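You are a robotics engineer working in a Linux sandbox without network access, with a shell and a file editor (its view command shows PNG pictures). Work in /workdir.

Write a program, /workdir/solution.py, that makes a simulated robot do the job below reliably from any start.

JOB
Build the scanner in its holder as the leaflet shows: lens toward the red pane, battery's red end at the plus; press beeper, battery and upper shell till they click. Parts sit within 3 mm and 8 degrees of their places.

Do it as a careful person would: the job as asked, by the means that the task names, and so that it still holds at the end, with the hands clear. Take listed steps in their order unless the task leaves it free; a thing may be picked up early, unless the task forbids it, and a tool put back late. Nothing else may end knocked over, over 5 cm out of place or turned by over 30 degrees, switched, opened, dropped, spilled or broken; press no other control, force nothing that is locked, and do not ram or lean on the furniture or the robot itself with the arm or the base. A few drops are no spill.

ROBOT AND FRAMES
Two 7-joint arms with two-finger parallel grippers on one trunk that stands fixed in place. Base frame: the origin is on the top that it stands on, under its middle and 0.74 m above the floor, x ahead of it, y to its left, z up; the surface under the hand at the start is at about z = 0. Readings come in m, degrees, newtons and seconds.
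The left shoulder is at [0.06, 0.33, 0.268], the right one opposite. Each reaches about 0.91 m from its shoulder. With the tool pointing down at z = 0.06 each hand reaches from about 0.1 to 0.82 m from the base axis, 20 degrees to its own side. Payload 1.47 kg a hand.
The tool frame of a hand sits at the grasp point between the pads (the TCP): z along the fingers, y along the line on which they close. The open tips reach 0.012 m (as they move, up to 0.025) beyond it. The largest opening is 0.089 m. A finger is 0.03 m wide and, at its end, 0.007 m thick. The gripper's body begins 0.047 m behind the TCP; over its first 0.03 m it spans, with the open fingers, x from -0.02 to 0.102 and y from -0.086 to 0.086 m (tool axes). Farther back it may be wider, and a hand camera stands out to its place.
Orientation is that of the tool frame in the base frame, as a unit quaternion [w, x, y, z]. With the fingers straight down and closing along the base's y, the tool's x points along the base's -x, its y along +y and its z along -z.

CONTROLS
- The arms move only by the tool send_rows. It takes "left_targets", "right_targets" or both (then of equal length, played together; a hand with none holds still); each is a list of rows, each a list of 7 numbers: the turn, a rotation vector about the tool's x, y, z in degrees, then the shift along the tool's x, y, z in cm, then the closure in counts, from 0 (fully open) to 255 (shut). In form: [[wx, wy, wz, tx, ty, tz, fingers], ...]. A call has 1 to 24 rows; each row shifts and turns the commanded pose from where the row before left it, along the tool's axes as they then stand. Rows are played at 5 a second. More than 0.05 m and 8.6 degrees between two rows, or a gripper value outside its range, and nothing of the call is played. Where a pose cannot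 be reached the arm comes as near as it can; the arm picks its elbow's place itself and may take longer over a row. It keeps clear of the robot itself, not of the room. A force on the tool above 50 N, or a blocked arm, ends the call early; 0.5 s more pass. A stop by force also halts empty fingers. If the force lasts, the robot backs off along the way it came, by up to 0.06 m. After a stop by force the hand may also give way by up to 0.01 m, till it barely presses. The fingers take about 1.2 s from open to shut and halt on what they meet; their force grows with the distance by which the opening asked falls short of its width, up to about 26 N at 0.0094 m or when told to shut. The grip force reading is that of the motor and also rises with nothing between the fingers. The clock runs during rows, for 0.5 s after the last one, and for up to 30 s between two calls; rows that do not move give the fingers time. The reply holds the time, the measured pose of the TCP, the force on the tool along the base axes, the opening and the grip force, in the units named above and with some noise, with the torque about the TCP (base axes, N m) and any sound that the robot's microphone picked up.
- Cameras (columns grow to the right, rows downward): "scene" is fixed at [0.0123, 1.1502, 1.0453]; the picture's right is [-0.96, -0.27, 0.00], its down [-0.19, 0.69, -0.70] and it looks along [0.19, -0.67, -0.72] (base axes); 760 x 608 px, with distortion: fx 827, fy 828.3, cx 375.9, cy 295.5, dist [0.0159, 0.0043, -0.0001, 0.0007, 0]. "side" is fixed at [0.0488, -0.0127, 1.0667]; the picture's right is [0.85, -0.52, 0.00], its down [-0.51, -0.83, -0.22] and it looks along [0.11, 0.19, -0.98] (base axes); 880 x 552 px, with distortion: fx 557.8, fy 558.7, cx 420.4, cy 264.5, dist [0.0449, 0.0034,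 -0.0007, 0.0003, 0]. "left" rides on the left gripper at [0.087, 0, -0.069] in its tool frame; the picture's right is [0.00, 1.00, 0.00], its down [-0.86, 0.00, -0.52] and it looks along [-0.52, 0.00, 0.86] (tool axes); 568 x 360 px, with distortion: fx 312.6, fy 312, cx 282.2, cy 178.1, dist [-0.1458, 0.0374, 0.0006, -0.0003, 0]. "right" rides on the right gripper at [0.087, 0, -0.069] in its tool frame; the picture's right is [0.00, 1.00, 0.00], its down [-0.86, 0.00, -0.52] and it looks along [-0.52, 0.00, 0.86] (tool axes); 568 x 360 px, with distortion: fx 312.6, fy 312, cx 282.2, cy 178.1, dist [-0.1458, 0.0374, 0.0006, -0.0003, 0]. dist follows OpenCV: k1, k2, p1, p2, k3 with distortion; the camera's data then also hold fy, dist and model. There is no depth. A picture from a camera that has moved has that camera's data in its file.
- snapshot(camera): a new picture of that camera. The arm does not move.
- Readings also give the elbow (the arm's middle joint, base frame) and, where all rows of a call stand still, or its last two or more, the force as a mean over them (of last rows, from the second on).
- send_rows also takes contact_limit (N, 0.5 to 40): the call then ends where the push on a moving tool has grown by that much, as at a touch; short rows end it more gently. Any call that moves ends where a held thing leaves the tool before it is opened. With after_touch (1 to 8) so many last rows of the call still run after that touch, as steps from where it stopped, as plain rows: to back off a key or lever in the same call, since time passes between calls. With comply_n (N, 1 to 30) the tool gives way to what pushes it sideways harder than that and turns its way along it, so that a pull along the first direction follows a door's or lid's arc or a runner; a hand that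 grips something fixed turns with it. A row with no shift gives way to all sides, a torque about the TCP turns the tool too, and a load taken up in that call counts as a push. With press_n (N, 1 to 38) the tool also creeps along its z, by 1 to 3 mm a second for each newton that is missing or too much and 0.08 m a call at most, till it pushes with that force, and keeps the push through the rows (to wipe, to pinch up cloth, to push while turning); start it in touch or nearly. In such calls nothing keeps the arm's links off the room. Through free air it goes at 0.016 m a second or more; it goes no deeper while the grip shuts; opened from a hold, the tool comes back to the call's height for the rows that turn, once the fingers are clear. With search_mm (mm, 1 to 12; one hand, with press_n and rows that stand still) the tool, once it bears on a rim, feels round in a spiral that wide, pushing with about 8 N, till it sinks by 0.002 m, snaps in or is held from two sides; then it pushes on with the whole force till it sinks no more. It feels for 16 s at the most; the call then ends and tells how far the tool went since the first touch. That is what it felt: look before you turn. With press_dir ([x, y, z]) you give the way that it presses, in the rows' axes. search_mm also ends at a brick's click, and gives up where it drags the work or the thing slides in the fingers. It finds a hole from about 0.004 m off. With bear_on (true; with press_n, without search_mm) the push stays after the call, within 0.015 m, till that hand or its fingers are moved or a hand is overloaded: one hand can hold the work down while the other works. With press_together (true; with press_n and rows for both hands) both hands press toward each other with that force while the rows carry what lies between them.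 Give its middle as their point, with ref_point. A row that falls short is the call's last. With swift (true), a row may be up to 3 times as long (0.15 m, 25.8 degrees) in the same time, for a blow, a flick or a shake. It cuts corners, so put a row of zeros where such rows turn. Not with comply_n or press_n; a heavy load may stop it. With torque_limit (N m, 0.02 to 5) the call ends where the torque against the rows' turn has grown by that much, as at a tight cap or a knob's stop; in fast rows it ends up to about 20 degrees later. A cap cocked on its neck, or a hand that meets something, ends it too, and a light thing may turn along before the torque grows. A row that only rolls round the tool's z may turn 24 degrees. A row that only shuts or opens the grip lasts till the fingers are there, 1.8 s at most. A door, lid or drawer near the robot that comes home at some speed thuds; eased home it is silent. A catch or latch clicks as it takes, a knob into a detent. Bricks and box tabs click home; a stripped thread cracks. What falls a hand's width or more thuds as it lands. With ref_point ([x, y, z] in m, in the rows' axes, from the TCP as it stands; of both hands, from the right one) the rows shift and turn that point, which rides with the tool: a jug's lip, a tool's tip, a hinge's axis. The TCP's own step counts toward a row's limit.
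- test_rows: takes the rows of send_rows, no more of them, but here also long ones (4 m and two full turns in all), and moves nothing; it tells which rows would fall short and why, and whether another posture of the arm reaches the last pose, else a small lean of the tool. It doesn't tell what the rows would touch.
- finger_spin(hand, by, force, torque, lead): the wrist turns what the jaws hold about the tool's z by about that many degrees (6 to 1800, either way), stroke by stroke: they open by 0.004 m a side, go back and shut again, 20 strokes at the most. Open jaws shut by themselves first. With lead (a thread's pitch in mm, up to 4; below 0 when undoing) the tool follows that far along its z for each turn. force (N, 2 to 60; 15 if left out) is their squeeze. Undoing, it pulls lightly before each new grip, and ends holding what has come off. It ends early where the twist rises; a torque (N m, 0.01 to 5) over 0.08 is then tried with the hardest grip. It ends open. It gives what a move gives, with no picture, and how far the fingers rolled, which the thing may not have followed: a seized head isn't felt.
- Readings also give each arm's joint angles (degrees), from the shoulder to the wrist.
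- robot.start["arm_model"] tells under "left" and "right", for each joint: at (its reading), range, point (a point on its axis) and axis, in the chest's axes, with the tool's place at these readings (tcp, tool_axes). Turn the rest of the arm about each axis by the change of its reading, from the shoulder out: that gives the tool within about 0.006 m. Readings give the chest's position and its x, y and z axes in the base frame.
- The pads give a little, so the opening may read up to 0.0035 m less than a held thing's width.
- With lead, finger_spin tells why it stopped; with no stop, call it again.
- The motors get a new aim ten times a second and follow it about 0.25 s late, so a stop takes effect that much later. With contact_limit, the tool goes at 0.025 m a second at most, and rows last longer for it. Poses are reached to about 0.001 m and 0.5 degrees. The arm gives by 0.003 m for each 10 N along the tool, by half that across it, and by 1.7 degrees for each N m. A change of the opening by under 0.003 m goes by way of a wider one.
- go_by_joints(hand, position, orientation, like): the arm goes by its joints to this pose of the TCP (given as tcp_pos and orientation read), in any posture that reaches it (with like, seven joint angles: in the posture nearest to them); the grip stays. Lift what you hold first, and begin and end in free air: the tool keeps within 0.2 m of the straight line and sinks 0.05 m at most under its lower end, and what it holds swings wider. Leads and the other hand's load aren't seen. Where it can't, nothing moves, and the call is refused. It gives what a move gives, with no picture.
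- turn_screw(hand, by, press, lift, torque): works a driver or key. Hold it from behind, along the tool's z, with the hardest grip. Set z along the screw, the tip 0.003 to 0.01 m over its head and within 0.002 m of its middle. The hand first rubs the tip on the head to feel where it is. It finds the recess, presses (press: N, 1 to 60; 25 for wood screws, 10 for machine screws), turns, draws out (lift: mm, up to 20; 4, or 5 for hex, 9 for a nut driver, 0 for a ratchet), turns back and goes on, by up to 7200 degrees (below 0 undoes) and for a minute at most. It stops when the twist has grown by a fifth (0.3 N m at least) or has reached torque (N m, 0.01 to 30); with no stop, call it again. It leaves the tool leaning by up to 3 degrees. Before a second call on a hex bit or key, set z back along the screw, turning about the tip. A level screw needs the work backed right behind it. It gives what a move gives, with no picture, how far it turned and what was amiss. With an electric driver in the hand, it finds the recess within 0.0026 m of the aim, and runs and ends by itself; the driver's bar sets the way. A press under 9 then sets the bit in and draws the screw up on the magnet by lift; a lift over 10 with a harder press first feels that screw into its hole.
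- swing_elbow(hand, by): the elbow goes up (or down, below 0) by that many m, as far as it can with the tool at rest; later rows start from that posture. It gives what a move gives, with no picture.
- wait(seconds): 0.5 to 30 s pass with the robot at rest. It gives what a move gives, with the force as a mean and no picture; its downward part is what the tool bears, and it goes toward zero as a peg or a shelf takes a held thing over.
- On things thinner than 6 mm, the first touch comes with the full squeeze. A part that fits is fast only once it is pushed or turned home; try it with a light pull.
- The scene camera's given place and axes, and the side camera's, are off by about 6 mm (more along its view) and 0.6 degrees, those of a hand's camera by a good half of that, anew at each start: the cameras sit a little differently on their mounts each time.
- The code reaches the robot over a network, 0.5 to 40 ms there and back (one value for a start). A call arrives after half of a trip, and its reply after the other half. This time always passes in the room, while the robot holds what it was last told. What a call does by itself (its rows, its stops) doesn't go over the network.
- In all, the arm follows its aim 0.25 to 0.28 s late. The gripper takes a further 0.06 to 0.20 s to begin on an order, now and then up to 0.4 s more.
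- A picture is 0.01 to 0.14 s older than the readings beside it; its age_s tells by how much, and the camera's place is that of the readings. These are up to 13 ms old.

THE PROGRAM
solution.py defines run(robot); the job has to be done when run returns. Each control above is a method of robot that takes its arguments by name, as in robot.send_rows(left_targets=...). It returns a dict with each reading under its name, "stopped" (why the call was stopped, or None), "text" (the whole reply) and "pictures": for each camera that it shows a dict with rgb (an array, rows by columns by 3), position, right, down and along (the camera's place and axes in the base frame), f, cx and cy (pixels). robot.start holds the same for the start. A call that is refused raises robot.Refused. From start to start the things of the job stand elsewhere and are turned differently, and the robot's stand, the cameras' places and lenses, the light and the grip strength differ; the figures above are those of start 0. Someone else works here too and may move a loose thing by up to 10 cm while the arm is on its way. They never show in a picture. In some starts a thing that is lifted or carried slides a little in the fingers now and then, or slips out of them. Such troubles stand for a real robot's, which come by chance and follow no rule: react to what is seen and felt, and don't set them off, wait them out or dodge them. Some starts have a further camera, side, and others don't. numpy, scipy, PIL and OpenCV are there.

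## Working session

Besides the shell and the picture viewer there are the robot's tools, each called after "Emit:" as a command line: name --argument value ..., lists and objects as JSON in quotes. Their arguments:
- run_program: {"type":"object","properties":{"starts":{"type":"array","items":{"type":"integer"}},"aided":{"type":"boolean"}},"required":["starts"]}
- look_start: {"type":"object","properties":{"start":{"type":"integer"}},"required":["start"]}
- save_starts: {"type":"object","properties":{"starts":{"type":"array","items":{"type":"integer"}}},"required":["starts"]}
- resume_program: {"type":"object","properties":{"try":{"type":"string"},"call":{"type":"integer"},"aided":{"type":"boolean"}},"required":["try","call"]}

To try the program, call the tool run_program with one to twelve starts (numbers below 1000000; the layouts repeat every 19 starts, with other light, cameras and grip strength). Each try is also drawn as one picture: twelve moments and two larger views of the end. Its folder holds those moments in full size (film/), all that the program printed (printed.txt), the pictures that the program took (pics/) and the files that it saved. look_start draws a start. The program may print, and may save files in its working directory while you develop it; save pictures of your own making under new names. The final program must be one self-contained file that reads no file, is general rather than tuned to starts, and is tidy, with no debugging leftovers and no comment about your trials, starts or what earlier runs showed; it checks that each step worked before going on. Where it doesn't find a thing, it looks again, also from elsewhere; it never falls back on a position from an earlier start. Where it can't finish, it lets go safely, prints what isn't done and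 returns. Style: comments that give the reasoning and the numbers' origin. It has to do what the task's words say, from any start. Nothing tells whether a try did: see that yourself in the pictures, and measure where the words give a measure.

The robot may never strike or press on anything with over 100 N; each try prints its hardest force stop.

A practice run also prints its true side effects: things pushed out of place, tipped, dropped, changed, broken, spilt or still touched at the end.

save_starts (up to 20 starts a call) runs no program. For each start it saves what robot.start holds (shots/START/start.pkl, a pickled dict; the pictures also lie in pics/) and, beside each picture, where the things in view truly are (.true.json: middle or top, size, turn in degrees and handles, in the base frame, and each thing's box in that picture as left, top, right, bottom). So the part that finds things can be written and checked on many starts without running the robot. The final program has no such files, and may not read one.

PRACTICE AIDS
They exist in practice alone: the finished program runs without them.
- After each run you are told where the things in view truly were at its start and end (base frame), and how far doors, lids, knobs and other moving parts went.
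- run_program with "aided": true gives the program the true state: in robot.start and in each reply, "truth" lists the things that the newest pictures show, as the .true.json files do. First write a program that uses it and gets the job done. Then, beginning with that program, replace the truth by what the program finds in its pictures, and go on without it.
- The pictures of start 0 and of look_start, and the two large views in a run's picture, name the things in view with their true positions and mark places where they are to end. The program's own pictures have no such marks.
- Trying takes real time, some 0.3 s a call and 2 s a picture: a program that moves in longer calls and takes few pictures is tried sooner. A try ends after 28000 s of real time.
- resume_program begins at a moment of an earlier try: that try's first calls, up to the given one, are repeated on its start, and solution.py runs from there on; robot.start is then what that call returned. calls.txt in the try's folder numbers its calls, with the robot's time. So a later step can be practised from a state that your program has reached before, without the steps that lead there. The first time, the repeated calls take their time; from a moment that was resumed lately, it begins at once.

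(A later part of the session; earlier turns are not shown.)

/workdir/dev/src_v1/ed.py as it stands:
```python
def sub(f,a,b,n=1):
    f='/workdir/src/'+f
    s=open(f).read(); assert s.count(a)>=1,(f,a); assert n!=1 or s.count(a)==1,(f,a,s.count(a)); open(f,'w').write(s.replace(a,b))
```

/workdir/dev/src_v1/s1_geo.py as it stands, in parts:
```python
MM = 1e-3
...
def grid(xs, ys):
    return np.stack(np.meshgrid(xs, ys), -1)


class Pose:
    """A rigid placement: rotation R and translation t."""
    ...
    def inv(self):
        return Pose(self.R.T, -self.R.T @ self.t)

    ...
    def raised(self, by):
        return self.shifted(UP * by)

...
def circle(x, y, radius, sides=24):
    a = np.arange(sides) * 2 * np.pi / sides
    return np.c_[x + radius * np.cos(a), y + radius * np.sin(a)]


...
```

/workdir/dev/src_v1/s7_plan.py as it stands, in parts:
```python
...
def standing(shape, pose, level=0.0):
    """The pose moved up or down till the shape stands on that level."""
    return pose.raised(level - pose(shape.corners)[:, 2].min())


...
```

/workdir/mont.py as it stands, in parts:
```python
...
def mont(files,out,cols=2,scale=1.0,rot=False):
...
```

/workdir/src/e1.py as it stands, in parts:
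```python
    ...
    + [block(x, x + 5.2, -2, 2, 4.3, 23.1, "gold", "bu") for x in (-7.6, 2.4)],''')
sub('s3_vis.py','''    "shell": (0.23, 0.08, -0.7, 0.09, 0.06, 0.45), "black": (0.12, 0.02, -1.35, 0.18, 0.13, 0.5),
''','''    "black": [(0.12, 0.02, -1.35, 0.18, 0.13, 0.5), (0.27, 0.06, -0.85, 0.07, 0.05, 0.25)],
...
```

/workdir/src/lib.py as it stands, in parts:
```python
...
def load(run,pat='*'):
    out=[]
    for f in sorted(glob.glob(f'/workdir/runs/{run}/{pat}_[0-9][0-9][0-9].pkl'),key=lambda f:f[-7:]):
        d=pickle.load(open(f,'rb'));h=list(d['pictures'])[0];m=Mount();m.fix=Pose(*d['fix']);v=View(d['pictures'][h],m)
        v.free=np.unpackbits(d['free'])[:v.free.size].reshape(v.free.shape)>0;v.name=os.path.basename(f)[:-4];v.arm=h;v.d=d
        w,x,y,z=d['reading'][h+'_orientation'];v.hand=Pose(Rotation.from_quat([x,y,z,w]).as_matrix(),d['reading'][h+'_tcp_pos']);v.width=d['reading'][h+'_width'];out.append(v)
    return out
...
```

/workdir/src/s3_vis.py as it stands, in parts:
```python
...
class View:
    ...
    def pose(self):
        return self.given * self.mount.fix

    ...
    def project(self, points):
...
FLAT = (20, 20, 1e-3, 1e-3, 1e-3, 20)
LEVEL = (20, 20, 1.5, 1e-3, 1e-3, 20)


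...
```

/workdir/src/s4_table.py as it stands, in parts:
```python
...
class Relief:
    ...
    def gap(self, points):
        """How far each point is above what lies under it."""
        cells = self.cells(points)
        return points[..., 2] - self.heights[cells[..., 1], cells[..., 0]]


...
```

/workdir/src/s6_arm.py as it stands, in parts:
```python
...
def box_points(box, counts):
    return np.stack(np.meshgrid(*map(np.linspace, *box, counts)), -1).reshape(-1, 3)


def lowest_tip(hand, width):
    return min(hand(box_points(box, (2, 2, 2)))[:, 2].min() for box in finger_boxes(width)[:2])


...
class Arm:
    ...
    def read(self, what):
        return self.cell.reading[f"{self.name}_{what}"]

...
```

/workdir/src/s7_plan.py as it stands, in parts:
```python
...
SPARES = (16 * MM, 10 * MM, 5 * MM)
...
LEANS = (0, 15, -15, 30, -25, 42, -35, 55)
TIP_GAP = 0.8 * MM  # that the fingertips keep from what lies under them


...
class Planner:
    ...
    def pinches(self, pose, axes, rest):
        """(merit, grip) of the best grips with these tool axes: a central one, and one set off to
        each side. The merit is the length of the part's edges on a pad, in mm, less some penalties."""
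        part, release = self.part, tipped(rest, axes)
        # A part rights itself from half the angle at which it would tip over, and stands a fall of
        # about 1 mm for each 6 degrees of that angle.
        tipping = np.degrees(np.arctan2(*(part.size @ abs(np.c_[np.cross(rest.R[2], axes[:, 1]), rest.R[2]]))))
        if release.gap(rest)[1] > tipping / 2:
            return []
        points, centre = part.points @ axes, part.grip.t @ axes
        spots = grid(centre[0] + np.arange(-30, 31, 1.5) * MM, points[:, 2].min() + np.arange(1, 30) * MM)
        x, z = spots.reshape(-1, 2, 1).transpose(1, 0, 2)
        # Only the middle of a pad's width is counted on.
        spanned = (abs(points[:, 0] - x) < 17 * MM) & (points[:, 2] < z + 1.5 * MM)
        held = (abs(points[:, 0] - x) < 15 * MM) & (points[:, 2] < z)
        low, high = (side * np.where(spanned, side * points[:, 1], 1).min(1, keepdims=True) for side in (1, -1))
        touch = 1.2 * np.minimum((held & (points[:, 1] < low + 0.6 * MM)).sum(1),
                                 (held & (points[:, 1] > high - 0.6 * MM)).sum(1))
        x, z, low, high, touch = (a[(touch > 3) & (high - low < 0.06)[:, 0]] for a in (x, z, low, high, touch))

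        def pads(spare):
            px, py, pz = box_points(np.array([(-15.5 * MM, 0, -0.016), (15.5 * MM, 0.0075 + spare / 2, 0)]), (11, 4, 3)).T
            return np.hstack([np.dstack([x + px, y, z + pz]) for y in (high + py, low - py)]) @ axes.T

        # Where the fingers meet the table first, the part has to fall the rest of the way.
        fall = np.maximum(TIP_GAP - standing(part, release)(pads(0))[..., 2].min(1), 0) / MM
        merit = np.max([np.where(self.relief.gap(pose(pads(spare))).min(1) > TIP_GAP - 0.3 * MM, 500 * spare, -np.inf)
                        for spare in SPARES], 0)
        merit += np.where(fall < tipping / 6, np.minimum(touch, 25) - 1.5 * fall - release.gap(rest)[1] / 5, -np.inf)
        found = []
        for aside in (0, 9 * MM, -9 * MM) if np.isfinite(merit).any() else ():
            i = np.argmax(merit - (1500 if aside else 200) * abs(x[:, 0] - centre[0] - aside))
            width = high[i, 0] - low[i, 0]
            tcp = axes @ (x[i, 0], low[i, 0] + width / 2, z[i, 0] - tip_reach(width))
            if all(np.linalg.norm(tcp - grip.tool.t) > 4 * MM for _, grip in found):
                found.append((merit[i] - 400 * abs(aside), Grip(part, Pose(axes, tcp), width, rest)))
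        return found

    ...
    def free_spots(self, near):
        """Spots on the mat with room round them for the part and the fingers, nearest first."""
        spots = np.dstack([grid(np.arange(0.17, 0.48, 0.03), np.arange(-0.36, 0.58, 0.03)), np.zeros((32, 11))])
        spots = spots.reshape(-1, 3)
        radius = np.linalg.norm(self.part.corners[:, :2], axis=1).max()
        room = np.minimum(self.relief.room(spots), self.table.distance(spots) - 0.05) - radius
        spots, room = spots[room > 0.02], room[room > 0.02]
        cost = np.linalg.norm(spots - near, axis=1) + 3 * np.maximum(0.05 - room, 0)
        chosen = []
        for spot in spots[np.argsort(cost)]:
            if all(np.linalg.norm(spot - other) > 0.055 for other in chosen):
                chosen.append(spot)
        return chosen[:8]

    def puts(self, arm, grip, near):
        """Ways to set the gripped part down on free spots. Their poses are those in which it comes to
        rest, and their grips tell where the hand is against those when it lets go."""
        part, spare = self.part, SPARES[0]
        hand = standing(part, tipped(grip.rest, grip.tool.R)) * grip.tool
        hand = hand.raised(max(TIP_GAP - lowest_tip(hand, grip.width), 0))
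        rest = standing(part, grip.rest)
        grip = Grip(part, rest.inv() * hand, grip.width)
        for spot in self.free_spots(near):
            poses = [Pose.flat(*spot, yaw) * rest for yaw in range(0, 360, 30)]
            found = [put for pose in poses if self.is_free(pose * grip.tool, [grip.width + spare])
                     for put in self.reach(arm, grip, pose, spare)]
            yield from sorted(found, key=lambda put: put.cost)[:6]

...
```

```bash
cd /workdir; cat src/s8_job.py; cat src/x1.py src/x2.py
```

```text
# -------------------------------------------------------------------------------------------------
# The job

ATTEMPTS = 12  # for each part; a new plan after a look counts as one
FITS = 0.5  # share of fitting edges: a thing in its right pose gets 0.6 to 0.95, a wrong pose 0.3 or so


class Moved(Failed):
    """A part is not where the plan had it."""


class Job:
    def __init__(self, robot):
        self.cell = Cell(robot)
        self.arms, self.table, self.places = self.cell.arms, self.cell.table, self.cell.table.places
        self.troubles = (Failed, robot.Refused)
        self.done, self.clicked = [], set()
        self.holder_views = None  # (arm, pictures) of the holder when all was last well there

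    @property
    def holder_middle(self):
        return self.places[HOLDER]((0.004, 0.003, 0.025))

    # Finding things

    def survey(self):
        """Pictures of the whole table from high above it."""
        views = []
        for stops in (((0.34, 0.45, 0.31, 0),), ((0.46, 0.22, 0.36, 35), (0.33, 0.08, 0.31, 0))):
            for arm in self.arms:
                for x, y, z, lean in stops:
                    views.append(arm.look_from(hand_pose((x, arm.side * y, z), 0, lean)))
        return views

    def get_bearings(self):
        """Find the leaflet and the holder, calibrate both cameras, then find everything else."""
        for arm in self.arms:
            arm.rise(0.32)  # over the leaflet, wherever it stands
            arm.rest = arm.q
        for arm in self.arms:
            arm.rest = arm.plan([hand_pose((0.26, 0.53 * arm.side, 0.25), 45 * arm.side)])[1]
            arm.park()
        views = self.survey()
        for name, shape in (("leaflet", LEAFLET), ("holder", HOLDER)):
            merit, pose = self.table.sight(Finder(shape), views) if shape is HOLDER else self.table.sight_leaflet(views)
            note(f"   {name} {merit:.2f} {sp(pose)}")
            if merit < 0.7:
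                raise Failed(f"the {name} was not found")
            self.places[shape] = pose
        for arm in self.arms[::-1]:
            self.calibrate(arm)
        self.take_stock(views)

    def calibrate(self, arm):
        """Fit the camera's mount and the holder's pose to views of the holder from all sides."""
        middle, views = self.places[HOLDER]((0.008, 0.005, 0)), []
        outward = bearing(middle - arm.kin.shoulder)
        for turn, lean in ((-110, 0), (-40, 0), (0, 30), (40, 0), (110, 0)):
            pose = hand_pose(middle + UP * (TRAVEL_HEIGHT + lean * MM / 2), outward + turn, lean) * at(-lean, 0)
            if arm.plan([pose])[1] is not None:
                views.append(arm.look_from(pose))
        holder, share = refine(HOLDER, self.places[HOLDER], views, LEVEL, (16, 12, 8, 5, 3, 2, 1.5, 1.5), calibrate=True)
        note(f"   calibrated {arm.name} {len(views)} {sp(holder)} {share:.2f} {sm(arm.mount)}")
        if share < 0.7 or len(views) < 3:
            raise Failed(f"the {arm.name} camera could not be calibrated on the holder")
        self.places[HOLDER], self.holder_views = holder, (arm, views[::2])

    def take_stock(self, views):
        """Note where the loose things are. The plainest come first, so they explain their look-alikes."""
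        for shape in (FULL_RACK, UPPER, LOWER, TRIGGER, BOARD, SWITCH, ENGINE, BEEPER):
            merit, pose = self.table.sight(Finder(shape), views)
            note(f"   stock {getattr(shape, 'name', 'rack'):14} {merit:.2f} {sp(pose)} {versus(shape, pose)}")
            if merit < LIKELY:
                continue
            if shape is FULL_RACK:
                self.places[RACK] = pose
                self.places.update({part: pose * part.in_rack for part in PARTS if part.in_rack})
            else:
                self.places[shape] = pose

    def look_round(self, spot, count, height=TRAVEL_HEIGHT, lean=0):
        """(arm, pictures) of a spot from so many sides, as far as an arm gets there."""
        arm, poses = max(((arm, arm.viewpoints(spot, count, height, lean)) for arm in self.arms),
                         key=lambda way: (len(way[1]), not way[0].is_parked(), way[0].side * spot[1]))
        return arm, [arm.look_from(pose) for pose in poses]

    def look_for_news(self, spot, count, height, lean):
        return self.knowing(self.look_round(spot, count, height, lean)[1])

    def knowing(self, views):
        for view in views:
            view.expect(self.table.others())
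        return views

    def holder_again(self):
        """The last pictures of the holder, taken anew: a part that has fallen there may have the very
        colours of what it lies on, and then shows only as a change."""
        arm, before = self.holder_views
        views = [arm.look_from(view.hand, view.posture) for view in before]
        for view, old in zip(views, before):
            view.compare(old, self.holder_middle)
        return views

    def search(self, part, around):
        """Find a part that may lie anyhow: first round a spot, then all over the table."""
        self.places.pop(part, None)
        holder, tried, best = [], [], (LIKELY, None)
        for wide in (False, True)[around is None:]:
            if not holder and (wide or np.linalg.norm(around[:2] - self.holder_middle[:2]) < 0.22):
                holder = self.holder_again()
            # From 0.22 m a picture shows 15 cm and more round the spot.
            views = self.knowing(self.survey()) if wide else self.look_for_news(around * (1, 1, 0), 3, 0.22, 10)
            spots = [spot for spot in leads(self.table, part, views + holder)
                     if all(np.linalg.norm(spot - other) > 0.02 for other in tried)]
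            for spot in spots[:3]:
                tried.append(spot)
                # Slanting views also show the marks on the part's sides.
                views = self.look_for_news(spot, 4, TRAVEL_HEIGHT, -12)
                if len(views) > 1:
                    near = self.table.floor(spot) == PLATE_TOP * MM
                    merit, pose = locate(self.table, part, views + holder * near, spot, self.cell.random)
                    note(f"   search {part.name} at {spot * 1000} views {len(views)} {merit:.2f} {sp(pose)} {versus(part, pose)}")
                    best = max(best, (merit, pose), key=lambda found: found[0])
                if best[0] > 1.15:
                    break
            if best[0] > 1.15:
                break
        if best[1] is None:
            raise Failed(f"the {part.name} was not found")
        self.places[part] = best[1]

    # Handling

    def goal(self, part):
        return self.places[HOLDER] * at(0, 0, PLATE_TOP) if part is LOWER else self.places[LOWER] * part.seat

    def confirm(self, pick, expected):
        """Look at the part from the hand above it; returns the picture and the part's pose."""
        part, view = pick.grip.part, pick.arm.look()
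        share, pose = self.table.track(part, expected, view)
        note(f"   confirm {share:.2f} {versus(part, pose)}")
        if share < FITS:
            self.search(part, expected.t)
            raise Moved
        pose = min(part.twins(pose), key=lambda twin: twin.gap(expected)[1])
        if part is BEEPER and pose.tilt < 45:
            pose = Pose(expected.R, pose.t)  # it is round, so any heading will do
        self.places[part] = pose
        distance, angle = pose.gap(pick.pose)
        if distance > 8 * MM or angle > 15:
            raise Moved
        return view, pose

    def pick(self, pick):
        """Take a part, looking twice on the way down."""
        arm, grip, part = pick.arm, copy.copy(pick.grip), pick.grip.part
        arm.travel(above(pick.pose * grip.tool), pick.q)
        first, pose = self.confirm(pick, pick.pose)
        arm.open_to(grip.width + pick.spare)
        arm.check_way(pose * grip.tool)
        clear = pose(part.corners)[:, 2].max() - lowest_tip(pose * grip.tool, grip.width) + 4 * MM
        arm.move(backed_off(pose * grip.tool, clear + 0.015), settle=2)
        second, nearer = self.confirm(pick, pose)
        fits = [refine(part, guess, [first, second], FLAT, (3, 2, 1.5), self.table.others(part, pose.t))
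                for guess in [nearer] + [pose] * (pose.gap(nearer)[0] < 5 * MM)]
        both = max(fits, key=lambda fit: fit[1])[0]
        pose = Pose(pose.R if part is BEEPER and pose.tilt < 45 else both.R, both.t)
        note(f"   both {versus(part, pose)}")
        target = pose * grip.tool
        arm.align(backed_off(target, clear))
        if arm.feel(target, 5, step=0.003) and arm.pose.t[2] > target.t[2] + 2 * MM:
            raise Failed(f"the fingers landed on something beside the {part.name}")
        arm.set_fingers(SHUT)
        note(f"   shut {arm.width * 1000:.1f} of {grip.width * 1000:.1f} {(arm.pose.t - target.t) * 1000}")
        if abs(arm.width - grip.width) > 2.5 * MM:
            raise Failed(f"the fingers did not get a proper hold of the {part.name}")
        # The pads centre and square the part; along and up the pads it stays where it was seen.
        held = grip.tool.inv()
        held.t[::2] = (arm.pose.inv() * pose).t[::2]
        grip.tool, arm.load = held.inv(), grip
        grip.seen, share = refine(part, held, [arm.look().from_hand()], (1e-3, 3, 3, 0.2, 0.2, 0.5), (3, 2, 1.5))
        note(f"   baseline {share:.2f} {sp(held.inv() * grip.seen)}")
        del self.places[part]

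    def check_hold(self, arm):
        """Follow a part that has slid between the pads, by comparing with its picture at the pick.

        One camera cannot tell a slide along the pads from one across them, so it is taken to be
        downward or upward: that is how weight and pushes act. Returns the picture.
        """
        grip, view = arm.load, arm.look()
        down = -view.hand.R[2] * (1, 0, 1)
        fits = [refine(grip.part, grip.seen.shifted(down * slide * MM), [view.from_hand()],
                       (0.3, 0.3, 1.5, 1e-3, 2, 1e-3), (2.5, 1.5, 1.5)) for slide in range(-4, 13, 2)]
        seen, share = max(fits, key=lambda fit: fit[1] - 8 * fit[0].gap(grip.seen)[0])
        slide = (seen.t - grip.seen.t) @ down
        note(f"   hold {share:.2f} slide {slide * 1000:.1f} width {arm.width * 1000:.1f} true {true_slip(arm)}")
        if share < FITS or abs(arm.width - grip.width) > 2.5 * MM:
            raise Failed(f"the {grip.part.name} has turned in the fingers")
        if abs(slide) > 1.5 * MM:  # less is within the scatter of the fit
            grip.tool = grip.tool.inv().shifted(down * slide).inv()
            grip.seen, grip.slid = grip.seen.shifted(down * slide), True
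        return view

    def put_down(self, put):
        """Set the held part down on the mat, by feel."""
        arm, part = put.arm, put.grip.part
        target = put.pose * put.grip.tool
        arm.travel(above(target), put.q)
        arm.check_way(target)
        arm.move(backed_off(target, 0.02))
        arm.move(target.raised(0.012), step=0.01)
        if not arm.feel(target.raised(-0.008), 3):
            raise Failed(f"the {part.name} did not meet the table")
        self.places[part] = standing(part, Pose(put.pose.R, (arm.pose * arm.load.tool.inv()).t))
        arm.open_to(arm.width + put.spare)
        arm.rise()

    def hover(self, arm):
        """Hold the part over its seat and see how it hangs and where the shell is; returns its goal."""
        part = arm.load.part
        arm.move(self.goal(part).raised(0.035) * arm.load.tool)
        view = self.check_hold(arm)
        if part is not LOWER:
            self.refit_shell([view], [(part, view.hand * arm.load.tool.inv())])
        arm.align(self.goal(part).raised(0.015) * arm.load.tool)
        return self.goal(part)

    def insert(self, arm):
        """Feel the held part into its seat.

        Camera and arm together are good to about 1 mm, the fits to about half that. So a part that
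        lands on a rim is lifted and tried at the likeliest spot that has not failed yet.
        """
        grip, part = arm.load, arm.load.part
        offsets = grid(*[np.arange(-4, 4.01, 0.2)] * 2).reshape(-1, 2) * MM
        belief, bias = np.exp(-0.5 * dot(offsets, offsets) / MM ** 2), np.zeros(2)
        goal, clicks = self.hover(arm), self.cell.clicks

        def off():
            return (goal.inv() * arm.pose * grip.tool.inv()).t

        for probe in range(20):
            aim, now = offsets[belief.argmax()], arm.pose
            top = np.clip(off()[2] + 2.5 * MM, 7.5 * MM, max(off()[2], 0.015))
            over = goal * Pose.flat(*(aim - bias), top, self.cell.random.normal() * 0.2 * (probe > 3)) * grip.tool
            up = now.raised(top - off()[2])
            arm.send(arm.rows_to(now, up, 0.01) + arm.rows_to(up, over, 0.01) + [STILL]
                     + arm.rows_to(over, over.raised(-top - MM), 0.0015, 20), contact_limit=4)
            # After a slide the part's height is known less well, by about 1.2 mm.
            landed, heights, low = off()[:2], [np.inf, off()[2]], part.low + 1.2 * MM * grip.slid
            while low < heights[-1] < min(part.guided, heights[-2] - 0.35 * MM) and self.cell.clicks == clicks:
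                arm.push(12)
                heights.append(off()[2])
            note(f"   probe {probe} aim {aim * 1000} at {landed * 1000} heights {np.array(heights[1:]) * 1000} clicks {self.cell.clicks}")
            if self.cell.clicks > clicks and len(part.press):
                return self.clicked.add(part)
            if heights[-1] <= low:
                if len(heights) == 2 and not len(part.press):
                    arm.push(10)
                    note(f"   home {off() * 1000} clicks {self.cell.clicks}")
                return
            bias += 0.4 * (landed - aim)
            belief *= 1 - 0.8 * np.exp(-0.5 * dot(offsets - landed, offsets - landed) / (0.6 * MM) ** 2)
            if probe % 5 == 2:
                goal = self.hover(arm)
                belief = np.sqrt(belief) if grip.slid else belief  # a slide may have gone sideways too
        raise Failed(f"the {part.name} does not go into its seat")

    def seat(self, seat):
        """Carry the held part over its seat, set it in and let go."""
        arm, part = seat.arm, seat.grip.part
        arm.travel(above(seat.pose * seat.grip.tool), seat.q)
        arm.check_way(seat.pose * arm.load.tool)
        self.insert(arm)
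        self.places[part] = self.goal(part)
        arm.open_to(arm.width + 4 * MM)
        arm.move(arm.pose.raised(0.03))

    def refit_shell(self, views, hiding=()):
        """The shell has half a millimetre of play in the holder, so follow it from picture to picture."""
        shell = self.places[LOWER]
        seen, share = refine(LOWER, shell, views, FLAT, (3, 2, 1.5), self.table.others(LOWER, shell.t) + list(hiding))
        note(f"   shell {share:.2f} {sp(self.goal(LOWER).inv() * seen)}")
        if share >= FITS and seen.gap(shell)[0] < 2 * MM:
            self.places[LOWER] = Pose.flat(*(seen.t + shell.t) / 2, shell.yaw + wrap(seen.yaw - shell.yaw) / 2)

    def press(self, arm, part):
        """Press a part with the shut fingertips till it has clicked and is down all over."""
        for spot in part.press:
            tip = Pose(arm.pose.R, self.goal(part)(spot) + UP * tip_reach(0))
            arm.closure, clicks = COUNTS[0], self.cell.clicks
            arm.move(tip.raised(0.025), settle=5)
            arm.move(tip.raised(0.008))
            arm.feel(tip.raised(-0.004), 4)
            for force in (10, 16, 24, None):
                if self.cell.clicks > clicks:
                    self.clicked.add(part)
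                height = arm.pose.t[2] - tip.t[2]
                note(f"   press {force} {(arm.pose.t - tip.t) * 1000} clicks {self.cell.clicks}")
                if force is None or (part in self.clicked and height < 2 * MM):
                    break
                arm.push(force)
            arm.move(tip.raised(0.025))
        if len(part.press) and part not in self.clicked:
            raise Failed(f"the {part.name} did not click")

    def inspect(self, part):
        """Check from three sides that a part sits as it should."""
        arm, views = self.look_round(self.holder_middle, 3)
        goal = self.goal(part)
        note(f"   inspect {[(round(s, 2), sp(goal.inv() * p)) for p, s in (refine(part, goal.raised(dz * MM), views, (1, 1, 2, 3, 3, 3), (3, 2, 1.5), self.table.others(part, goal.t)) for dz in (0, 4))]} true {versus(part, goal)}")
        if part is LOWER:
            self.refit_shell(views)
        self.holder_views = arm, views

    def fit(self, part):
        """One attempt to get a part from where it is into its seat."""
        if part not in self.places:
            self.search(part, self.cell.lost_at)
        pose, planner = self.places[part], Planner(self.cell, part, self.goal(part))
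        way = planner.direct(pose)
        # A pick at the very end of a joint's range is left to a relay, if there is an easier one.
        relay = planner.relay(pose) if way is None or way[0].cost > 2.5 else None
        if relay is None and way is None:
            raise Failed(f"neither arm can take the {part.name} where it lies")
        if way is None or (relay is not None and relay[0].cost < way[0].cost):
            pick, put = relay
            note(f"   relay {pick.arm.name} {pick.cost:.1f} {sp(pick.pose * pick.grip.tool)} -> {put.cost:.1f} {sp(put.pose)}")
            self.pick(pick)
            self.put_down(put)
            raise Moved
        pick, seat = way
        note(f"   direct {pick.arm.name} {pick.cost:.1f} {seat.cost:.1f} spare {pick.spare}")
        self.pick(pick)
        self.seat(seat)
        self.press(seat.arm, part)
        self.inspect(part)

    def free_hands(self):
        """After a step that went wrong: set down what is held, and lift the hands."""
        for arm in self.arms:
            if not arm.load and arm.closure == SHUT:
                arm.open_to(arm.width + 8 * MM)
            arm.rise()
            if arm.load:
                grip = arm.load
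                put = next(Planner(self.cell, grip.part, None).puts(arm, grip, arm.pose.t), None)
                if put is None:
                    raise Failed(f"there is no room to set the {grip.part.name} down")
                self.put_down(put)

    def persist(self, step, *arguments):
        """Repeat a step till it works."""
        for _ in range(ATTEMPTS):
            try:
                self.free_hands()
                return step(*arguments)
            except Moved:
                note("   moved")
            except self.troubles as trouble:
                print(f"Trying again: {trouble}.")
        raise Failed("too many attempts went wrong")

    def build_in(self, part):
        self.persist(self.fit, part)
        self.done.append(part)

    def build(self):
        self.persist(self.get_bearings)
        for part in PARTS:
            self.build_in(part)

    def withdraw(self):
        self.free_hands()
        for arm in self.arms:
            arm.park()


def run(robot):
    job = Job(robot)
    for step in (job.build, lambda: job.persist(job.withdraw)):
        try:
            step()
        except Failed as trouble:
            print(f"Stopped: {trouble}.")
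    missing = [part.name for part in PARTS if part not in job.done]
    print("Not fitted: " + ", ".join(missing) + "." if missing else "The scanner is built.")

# experiment: lay parts on their sides, look at them, stand them up again
def run(robot):
    install(); FIRST[0] = {k: v for k, v in robot.start.items() if k != 'pictures'}; FIRST[0]['pictures'] = {k: robot.start['pictures'][k] for k in ('left', 'right')}
    for t in robot.start.get('truth', []): TRUTH[t['name']] = t
    job = Job(robot); job.persist(job.get_bearings)
    for part in [BEEPER, ENGINE, PANE, CONTACT, LENS, SWITCH, TRIGGER, BOARD]:
        CUR[0] = part.name; note('=====', part.name, 'call', N[0])
        try:
            for stage in (1, 0):
                job.free_hands()
                pl = Planner(job.cell, part, job.places[HOLDER] * at(0, 0, PLATE_TOP) * part.seat); t0 = time.time(); pose = job.places[part]
                if stage:
                    hs = pl.handles(pose, 1); hs = [h for h in hs if part not in (PANE, LENS, CONTACT) or abs(h.grip.rest.R[2, 1]) > .9]
                    pick, put = next((h, p) for h in hs for p in pl.puts(h.arm, h.grip, np.array([.3, .2, 0])) if p.cost < 3 and pl.is_handy(p.pose, 1))
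                else: pick, put = pl.relay(pose)
                note(f"   relay {time.time() - t0:.0f}s {pick.arm.name} {pick.cost:.1f} w {pick.grip.width * 1000:.1f} {sp(pick.pose * pick.grip.tool)} -> {put.cost:.1f} {sp(put.pose * put.grip.tool)} {sp(put.pose)}")
                job.pick(pick); job.put_down(put); note('   put', sp(job.places[part]), (put.arm.pose.t - (put.pose * put.grip.tool).t) * 1000)
                spot = job.places.pop(part)(part.middle)
                views = job.look_for_news(spot, 4, 0.085, -12)
                merit, pose = locate(job.table, part, views, spot, job.cell.random); job.places[part] = pose
                note(f"   search {merit:.2f} {sp(pose)} {versus(part, pose)}")
        except (Failed, StopIteration, TypeError, robot.Refused) as e: print('FAIL', part.name, repr(e))
    job.withdraw()

def run(robot):
    install(); job = Job(robot)
    for arm in job.arms: arm.rise(0.32); arm.rest = arm.q
    d = pickle.load(open('/workdir/runs/026_start19/beeper_016.pkl', 'rb')); job.places.update({KEYS[n]: Pose(*p) for n, p in d['places'].items()})
    for arm in job.arms: arm.rest = arm.plan([hand_pose((0.26, 0.53 * arm.side, 0.25), 45 * arm.side)])[1]; arm.park()
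    arm = job.arms[1]; arm.open_to(0.025); w = arm.width
    for lean in (0, 8, 15, 25, 35, 45, 55, 60, -8, -15, -25, -35, -40, 0):
        hand = hand_pose((0.36, -0.33, 0), 0 if lean >= 0 else 150, lean); hand = hand.raised(-lowest_tip(hand, w))
        try:
            if lean in (0, -8): arm.travel(above(hand))
            else: arm.move(hand.raised(0.03), settle=0)
            arm.move(hand.raised(0.008)); hit = arm.feel(hand.raised(-0.012), 1.5, step=0.001); r = job.cell.call('wait', seconds=0.6)
            F, T = np.array(r['right_wrist_force']), np.array(r['right_torque'])
            print(lean, hit, f"tip z {lowest_tip(arm.pose, w) * 1000:.2f} tcp z {arm.pose.t[2] * 1000:.2f} tilt {180 - arm.pose.tilt:.1f} roll {arm.pose.R[2, 1]:.3f} w {arm.width * 1000:.1f}", F, T)
            arm.move(arm.pose.raised(0.03), settle=0)
        except Failed as e: print(lean, e)
```

```bash
cd /workdir/src; cp -r /workdir/src /workdir/dev/src_v2; cat ed.py t1.py t7.py; cat ../lg.py; ls ../runs | tail -20; ls ../runs/025_start31 | head -30
```

```text
def sub(f,a,b,n=1):
    f='/workdir/src/'+f
    s=open(f).read(); assert s.count(a)>=1,(f,a); assert n!=1 or s.count(a)==1,(f,a,s.count(a)); open(f,'w').write(s.replace(a,b))
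from lib import *
class R:
    Refused=KeyError
    def __init__(s,n): s.start=pickle.load(open(f'/workdir/shots/{n}/start.pkl','rb'))
note=lambda *a:None
for run in sys.argv[1:]:
    V=load(run,'survey');TRUTH.clear();TRUTH.update(V[-1].d['truth']);t0=time.time();out=[]
    job=Job(R(int(run.split('start')[1])%19));_s=job.table.sight
    def sight(f,v):
        m,p=_s(f,v);sh=f[0].shape;t=TRUTH.get(NAMES.get(sh,'leaflet' if sh is LEAFLET else ''));bad=''
        if t and p:
            tp=tpose(t)*(at(0,-96.5) if sh is LEAFLET else Pose());per=getattr(sh,'period',360)
            if np.linalg.norm((p.t-tp.t)[:2])>.015 or (per>30 and abs((p.yaw-tp.yaw+per/2)%per-per/2)>8): bad=f'XX({p.t[0]:.2f},{p.t[1]:.2f},{wrap(p.yaw-tp.yaw):.0f})'
        out.append(f"{getattr(sh,'name','')[-6:]} {m:.2f}{bad}");return m,p
    job.table.sight=sight
    for name, shape, turns in (("leaflet", LEAFLET, (-135, -44)), ("holder", HOLDER, (0, 360))):
        merit, pose = job.table.sight([Finder(shape, turns=turns)], V);job.places[shape]=pose
    import lib;lib.note=note
    job.take_stock(V);print(run,round(time.time()-t0),'s',' |'.join(out))
from lib import *
import lib
from tr import truth
class R:
    Refused=KeyError
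    def __init__(s,n): s.start=pickle.load(open(f'/workdir/shots/{n}/start.pkl','rb'))
os.chdir('/workdir');sys.path.append('/workdir/dev')
HOLD=pickle.load(open('/workdir/dev/holders.pk','rb'))
def setup(n):
    job=Job(R(n));T=truth(n);P=job.places
    P[LEAFLET]=tpose(T['leaflet'])*at(0,-96.5);h=HOLD[n];P[HOLDER]=Pose.flat(*h.t[:2],0,h.yaw)
    for name,sh in SH.items():
        if sh is not LEAFLET: P[sh]=standing(sh,tpose(T[name]),.008 if getattr(sh,'in_rack',None) else 0)
    for a in job.arms: a.rest=a.q
    for a in job.arms: a.rest=a.plan([hand_pose((0.26, 0.53 * a.side, 0.25), 45 * a.side)])[1]
    return job
if __name__=='__main__':
  for n in map(int,sys.argv[1:]):
    job=setup(n);out=[];t0=time.time()
    for part in PARTS:
        pl=Planner(job.cell,part,job.goal(part));pose=job.places[part];w=pl.direct(pose)
        if w and w[0].cost+w[1].cost<1.2: pass
        elif w and w[0].cost<=2.5: out.append(f"{part.name[:3]} {w[0].arm.name[0]}{w[0].cost:.1f}/{w[1].cost:.1f}"+('*' if (w[0].pose*w[0].grip.tool).tilt<175 else '')+('' if w[0].spare>.015 else f' s{w[0].spare*1000:.0f}'))
        else:
            try:
                pick,put=pl.relay(pose);out.append(f"{part.name[:3]} RELAY[{len(pl.seats)}] {pick.arm.name[0]}{pick.cost:.1f} lean {180-(pick.pose*pick.grip.tool).tilt:.0f} w{pick.grip.width*1000:.0f} to {put.pose.t[0]:.2f},{put.pose.t[1]:.2f}")
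            except TypeError: out.append(f"{part.name[:3]} FAIL[{len(pl.seats)}]")
        job.places[part]=job.goal(part)
    print(n,f'{time.time()-t0:.0f}s',' | '.join(out),flush=True)
import sys,glob,re
# compact digest of a run's log: lg.py 025 [025_start31 ...]
for a in sys.argv[1:]:
  for d in sorted(glob.glob(f'/workdir/runs/{a}*')):
    try: L=open(d+'/log.txt').read().split('\n')
    except OSError: continue
    print('##',d.split('/')[-1]);cur='';out=[];n=0
    def flush():
        if out or n>2: print(f'  {cur}: probes {n}',' | '.join(out))
    for l in L:
        l=re.sub(' +',' ',l).strip()
        if l.startswith('====='): flush();cur=l[6:].split(' clock')[0];out=[];n=0
        elif l.startswith('probe'): n+=1
        elif l.startswith('hold '):
            m=re.match(r'hold (\S+) slide (\S+).* true \[(.*)\] tilt (\S+)',l)
            if m:
                t=[float(x) for x in m[3].split()]
                if abs(float(m[2]))>1.5 or float(m[1])<.6 or max(map(abs,t))>2.2 or (float(m[4])>2 and 'battery' not in cur): out.append(l.replace('width','w'))
            else:
                m=re.match(r'hold (\S+) slide (\S+)',l)
                if abs(float(m[2]))>1.5 or float(m[1])<.6: out.append(l)
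        elif l.startswith('both') and '<err' in l:
            t=[float(x) for x in re.search(r'\[(.*)\]',l)[1].split()]
            if max(map(abs,t[:2]))>2: out.append(l)
        elif l.startswith('confirm'):
            if float(l.split()[1])<.55: out.append(l[:70])
        elif l.startswith('stock'):
            m=re.search(r' (\d\.\d\d) ',l)
            e=re.search(r'err \[(.*)\]',l)
            if float(m[1])<.95 or (e and max(abs(float(x)) for x in e[1].split()[:2])>8): out.append(l[:120])
        elif l.startswith('relay'): out.append('relay')
        elif l.startswith('call'):
            if 'heard: snap' not in l and 'left the tool' not in l or 'thud' in l: out.append(l[:150])
            elif 'left the tool' in l: out.append(l.split()[1]+' left')
        elif l.startswith(('Trying','Stopped','Not','search','moved','BARRED','REFUSED','The sc','look','refit','fallen')): out.append(l[:130] if not l.startswith('REFUSED') else 'REFUSED')
    flush()
019_start28
019_start29
019_start30
020_start19
020_start20
020_start29
021_start29
022_start29
023_start29
024_start19
024_start20
024_start29
025_start29
025_start31
025_start32
025_start33
025_start34
025_start35
026_start19
027_start19
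beeper_046.pkl
beeper_047.pkl
beeper_048.pkl
beeper_049.pkl
beeper_050.pkl
beeper_051.pkl
beeper_052.pkl
calls.txt
circuitboard_037.pkl
circuitboard_038.pkl
circuitboard_039.pkl
circuitboard_040.pkl
circuitboard_041.pkl
circuitboard_042.pkl
circuitboard_043.pkl
circuitboard_044.pkl
circuitboard_045.pkl
film
film.png
lamplens_032.pkl
lamplens_033.pkl
lamplens_034.pkl
lamplens_035.pkl
lamplens_036.pkl
log.txt
lowershell_017.pkl
lowershell_018.pkl
lowershell_019.pkl
lowershell_020.pkl
lowershell_021.pkl
```

```bash
cd /workdir/src; cat > /tmp/e.py <<'EOF'
from ed import sub
sub('s3_vis.py', "LEVEL = (20, 20, 1.5, 1e-3, 1e-3, 20)\n", "")
sub('s8_job.py', "views, LEVEL, (16,", "views, FLAT, (16,")

# ---- pinches
sub('s7_plan.py', "TIP_GAP = 0.8 * MM  # that the fingertips keep from what lies under them\n", "TIP_GAP = 1.0 * MM  # that the fingertips keep from what lies under them, unless the part is too flat\n")
sub('s7_plan.py', """        # A part rights itself from half the angle at which it would tip over, and stands a fall of
        # about 1 mm for each 6 degrees of that angle.
""", """        # A part rights itself from half the angle at which it would tip over.
""")
sub('s7_plan.py', """        points, centre = part.points @ axes, part.grip.t @ axes
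        spots = grid(centre[0] + np.arange(-30, 31, 1.5) * MM, points[:, 2].min() + np.arange(1, 30) * MM)
        x, z = spots.reshape(-1, 2, 1).transpose(1, 0, 2)
        # Only the middle of a pad's width is counted on.
        spanned = (abs(points[:, 0] - x) < 17 * MM) & (points[:, 2] < z + 1.5 * MM)
        held = (abs(points[:, 0] - x) < 15 * MM) & (points[:, 2] < z)
        low, high = (side * np.where(spanned, side * points[:, 1], 1).min(1, keepdims=True) for side in (1, -1))
        touch = 1.2 * np.minimum((held & (points[:, 1] < low + 0.6 * MM)).sum(1),
                                 (held & (points[:, 1] > high - 0.6 * MM)).sum(1))
""", """        stride = len(part.points) // 400 + 1
        points, centre = part.points[::stride] @ axes, part.grip.t @ axes
        spots = grid(centre[0] + np.arange(-30, 31, 1.2) * MM, points[:, 2].min() + np.arange(1, 30, 0.6) * MM)
        x, z = spots.reshape(-1, 2, 1).transpose(1, 0, 2)
        # The hand may be a millimetre or so off: the pads may then meet more, or hold less.
        spanned = (abs(points[:, 0] - x) < 17 * MM) & (points[:, 2] < z + 1.5 * MM)
        held = (abs(points[:, 0] - x) < 14.5 * MM) & (points[:, 2] < z - MM)
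        low, high = (side * np.where(spanned, side * points[:, 1], 1).min(1, keepdims=True) for side in (1, -1))
        touch = 1.2 * stride * np.minimum((held & (points[:, 1] < low + 0.6 * MM)).sum(1),
                                          (held & (points[:, 1] > high - 0.6 * MM)).sum(1))
""")
sub('s7_plan.py', """            px, py, pz = box_points(np.array([(-15.5 * MM, 0, -0.016), (15.5 * MM, 0.0075 + spare / 2, 0)]), (11, 4, 3)).T
""", """            px, py, pz = box_points(np.array([(-15.5, 0, -16), (15.5, 7.5 + spare / 2 / MM, 0)]) * MM, (11, 4, 3)).T
""")
sub('s7_plan.py', """        fall = np.maximum(TIP_GAP - standing(part, release)(pads(0))[..., 2].min(1), 0) / MM
        merit = np.max([np.where(self.relief.gap(pose(pads(spare))).min(1) > TIP_GAP - 0.3 * MM, 500 * spare, -np.inf)
                        for spare in SPARES], 0)
        merit += np.where(fall < tipping / 6, np.minimum(touch, 25) - 1.5 * fall - release.gap(rest)[1] / 5, -np.inf)
""", """        fall = np.maximum(-standing(part, release)(pads(0))[..., 2].min(1), 0) / MM
        gaps = np.array([self.relief.gap(pose(pads(spare))).min(1) for spare in SPARES])
        merit = np.where(gaps > -0.2 * MM, np.minimum(gaps / TIP_GAP, 1) + 500 * np.c_[[*SPARES]], -np.inf).max(0)
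        merit += np.where(fall < 6, np.minimum(touch, 25) - fall * 15 / tipping - release.gap(rest)[1] / 5, -np.inf)
""")
sub('s7_plan.py', """        hand = hand.raised(max(TIP_GAP - lowest_tip(hand, grip.width), 0))
""", """        hand = hand.raised(max(-lowest_tip(hand, grip.width), 0))
""")
sub('s7_plan.py', """        spots = np.dstack([grid(np.arange(0.17, 0.48, 0.03), np.arange(-0.36, 0.58, 0.03)), np.zeros((32, 11))])
        spots = spots.reshape(-1, 3)
""", """        spots = box_points([(0.2, -0.36, 0), (0.47, 0.57, 0)], (10, 32, 1))
""")
EOF
python3 /tmp/e.py; cat t11.py | head -20; cat t15.py; cat t16.py
```

```text
from t7 import *
# random placements: how often is there no plan
rng=np.random.default_rng(int(sys.argv[1]));bad=0;tot=0
for k in range(int(sys.argv[2])):
    n=int(rng.integers(19));job=setup(n);part=[ENGINE,BOARD,BEEPER,SWITCH,TRIGGER][k%5]
    for p in PARTS[:PARTS.index(part)]: job.places[p]=job.goal(p)
    rel=Relief(job.table.others(part),1)
    while True:
        x,y=rng.uniform(0.02,.2),rng.uniform(-.42,.42);pose=Pose.flat(x,y,0,rng.uniform(0,360))
        near=min(np.hypot(x-.06,abs(y)-.33),np.hypot(x,y)+.01)
        if rel.room(pose(part.corners)).min()>.004 and near<.13: break
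    job.places[part]=pose;pl=Planner(job.cell,part,job.goal(part));w=pl.direct(pose) or pl.relay(pose);tot+=1
    if not w: bad+=1
    print('ok  ' if w else 'FAIL',n,part.name,sp(pose),f'near {near*1000:.0f}',flush=True)
exec(open('lib.py').read())
ims=[]
for v in load('026_start19'):
    n=v.name[:-4];name={'scanengine':'scan engine','redpane':'red scanner pane','contactplate':'charging contact plate','lamplens':'green lamp lens','beeper':'black beeper'}.get(n)
    if not name or v.d['caller'] not in('look_from','confirm','pick'): continue
    t=v.d['truth'][name];c=np.array(t['centre']);d=np.linalg.norm(v.pose.t-c)
    if d>0.25 or (t['tilt']<45 and n not in('scanengine','beeper')): continue
    uv=v.project(c);k=int(22/v.pixel_size(c)/1000)
    im=cv2.getRectSubPix((255*(v.rgb[...,::-1]/255.)**0.7).astype(np.uint8),(2*k,2*k),tuple(map(float,uv)))
    im=cv2.resize(im,(200,200),interpolation=cv2.INTER_CUBIC);cv2.putText(im,f"{v.name[-3:]} t{t['tilt']}",(3,14),0,0.45,(0,255,255),1);ims.append(im)
mont(ims,'/tmp/a.png',8)
exec(open('lib.py').read())
V={int(v.name[-3:]):v for v in load('026_start19')};W={int(v.name[-3:]):v for v in load('025_start31','triggerswitch')}
def rect_face(v,pose,o,a,b):
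    g=grid(np.arange(-16,16,.1),np.arange(28,-4,-.1));P=pose((np.array(o)+g[...,:1]*a+g[...,1:]*b)*MM)
    im=cv2.remap((255*(v.rgb[...,::-1]/255.)**0.6).astype(np.uint8),v.project(P).astype(np.float32),None,cv2.INTER_CUBIC)
    for k in range(-15,16,5): cv2.line(im,(160+k*10,0),(160+k*10,6),(0,255,255));
    for k in range(0,26,5): cv2.line(im,(0,280-k*10),(6,280-k*10),(0,255,255))
    for x in range(-15,16,5):
        for z in range(0,26,5): cv2.circle(im,(160+x*10,280-z*10),1,(255,0,255),-1)
    return im
ims=[]
def fit(part,pose,views): return refine(part,pose,views,FLAT,(3,2,1.5))[0]
p=Pose.flat(.1735,.1177,0,60.8);p=fit(ENGINE,p,[V[i] for i in(35,36,37,38)])
ims+=[rect_face(V[36],p,(-10.3,0,0),(0,1,0),(0,0,1)),rect_face(V[38],p,(0,-10,22),(1,0,0),(0,1,0))]
p=Pose.flat(.17015,.11879,.01075,179.9)*about_x(90)
for s in (90,-90):
    q=Pose.flat(.17015,.11879,.01075,179.9)*about_x(s);print(q(ENGINE.middle),V[29].d['truth']['scan engine']['centre'])
    if abs(q(ENGINE.middle)[1]-V[29].d['truth']['scan engine']['centre'][1])<.003: ims+=[rect_face(V[29],q,(-10.3,0,0),(0,1,0),(0,0,1))]
for s in (90,-90):
    q=Pose.flat(.16708,.02757,.002,-59.9)*about_x(s)
    if np.linalg.norm(q(CONTACT.middle)-V[53].d['truth']['charging contact plate']['centre'])<.003: ims+=[rect_face(V[i],q,(0,1.9*s/90,0),(1,0,0),(0,0,1)) for i in (53,54)]
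for s in (90,-90):
    q=Pose.flat(.23361,-.07266,.0045,68.8)*about_y(s)
    if np.linalg.norm(q(SWITCH.middle)-(.237,-.064,.005))<.003: ims+=[rect_face(W[i],q,(-4.5*s/90,0,0),(0,1,0),(0,0,1)) for i in (61,62)]
q=Pose.flat(.42323,-.02846,0,0);ims+=[rect_face(V[22],q,(0,-10,16),(1,0,0),(0,1,0))]
mont(ims,'/tmp/a.png',4)
def col(v,P):
    v.measure_mat();return cv2.remap(v.hues,v.project(np.array([P])).astype(np.float32)[None],None,cv2.INTER_LINEAR)[0,0]
p=Pose.flat(.1735,.1177,0,60.8)
print('lens',col(V[36],p((-.0108,0,.012))),'strip',[col(V[i],p((-.007,0,.022))) for i in (35,36,37,38)])
print('dot',[col(V[i],q((0,0,.016))) for i in (21,22,23,24)])
print('red',[col(W[i],Pose.flat(.23361,-.07266,.0045,68.8)(about_y(90)((-.0045,0,.015)))) for i in (58,59,61,62)])Traceback (most recent call last):
  File "/tmp/e.py", line 1, in <module>
    from ed import sub
ModuleNotFoundError: No module named 'ed'
```

```bash
cd /workdir; grep -n "=====" runs/025_start33/log.txt; grep -n "pic" runs/025_start33/log.txt | head -30; cat dev/show.py
```

```text
29:===== lower shell call 49 clock 65.2 cpu 12
48:===== scan engine call 72 clock 106.9 cpu 14
67:===== red pane call 94 clock 132.1 cpu 16
86:===== lamp lens call 116 clock 159.1 cpu 17
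105:===== circuit board call 140 clock 190.2 cpu 19
124:===== beeper call 162 clock 218.5 cpu 20
156:===== trigger switch call 207 clock 307.8 cpu 50
175:===== trigger call 231 clock 341.8 cpu 52
205:===== battery call 265 clock 388.4 cpu 55
227:===== contact plate call 292 clock 423.2 cpu 57
245:===== upper shell call 317 clock 456.0 cpu 59
1:      pic 1 call 7
2:      pic 2 call 10
3:      pic 3 call 14
4:      pic 4 call 17
5:      pic 5 call 22
6:      pic 6 call 25
9:      pic 7 call 27
10:      pic 8 call 29
11:      pic 9 call 32
12:      pic 10 call 35
13:      pic 11 call 37
15:      pic 12 call 41
16:      pic 13 call 43
17:      pic 14 call 45
18:      pic 15 call 47
19:      pic 16 call 49
31:      pic 17 call 53
34:      pic 18 call 56
39:      pic 19 call 60
41:      pic 20 call 64
45:      pic 21 call 72
50:      pic 22 call 75
53:      pic 23 call 78
58:      pic 24 call 83
60:      pic 25 call 87
65:      pic 26 call 94
69:      pic 27 call 96
72:      pic 28 call 99
77:      pic 29 call 104
79:      pic 30 call 108
import sys,pickle,glob,cv2,numpy as np
sys.path.append('/workdir');from mont import mont
# show.py run cols scale gamma crop(x0,x1,y0,y1) numbers...
run=glob.glob(f'/workdir/runs/{sys.argv[1]}*')[0];cols=int(sys.argv[2]);sc=float(sys.argv[3]);g=float(sys.argv[4]);x0,x1,y0,y1=map(int,sys.argv[5].split(','));ims=[]
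for n in sys.argv[6:]:
    for f in sorted(glob.glob(f'{run}/*_{int(n):03d}.pkl') if n.isdigit() else glob.glob(f'{run}/{n}_*.pkl')):
        p=list(pickle.load(open(f,'rb'))['pictures'].values())[0]
        im=cv2.resize((255*(p['rgb'][y0:y1,x0:x1,::-1]/255.)**g).astype(np.uint8),None,fx=sc,fy=sc,interpolation=cv2.INTER_CUBIC)
        cv2.putText(im,f.split('/')[-1][:-4],(5,15),0,0.5,(0,255,255),1);ims.append(im)
mont(ims,'/tmp/a.png',cols)
```

```bash
cd /workdir/src; python3 - < /tmp/e.py; cat > t18.py <<'EOF'
exec(open('lib.py').read())
# the empty shell, rectified at several heights
V=load('025_start33');V={int(v.name[-3:]):v for v in V}
ims=[]
for n,h in ((21,10),(25,10),(17,10),(18,10)):
    v=V[n];P=Pose(*v.d['places']['lower shell']) if 'lower shell' in v.d['places'] else None
    if P is None: continue
    g=grid(np.arange(-60,60,.2),np.arange(95,-95,-.2));X=P(np.dstack([g,np.full(g.shape[:2],h)])*MM)
    im=cv2.remap((255*(v.rgb[...,::-1]/255.)**0.45).astype(np.uint8),v.project(X).astype(np.float32),None,cv2.INTER_CUBIC)
    for x in range(-60,60,10):
        for y in range(-90,95,10): cv2.circle(im,((x+60)*5,(95-y)*5),1,(255,0,255),-1)
    cv2.putText(im,f"{n} eye {P.inv()(v.pose.t)*1000}",(3,14),0,0.45,(0,255,255),1);ims.append(im)
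mont(ims[:3],'/tmp/a.png',3)
EOF
python3 t18.py
```

```text
(no output)
```

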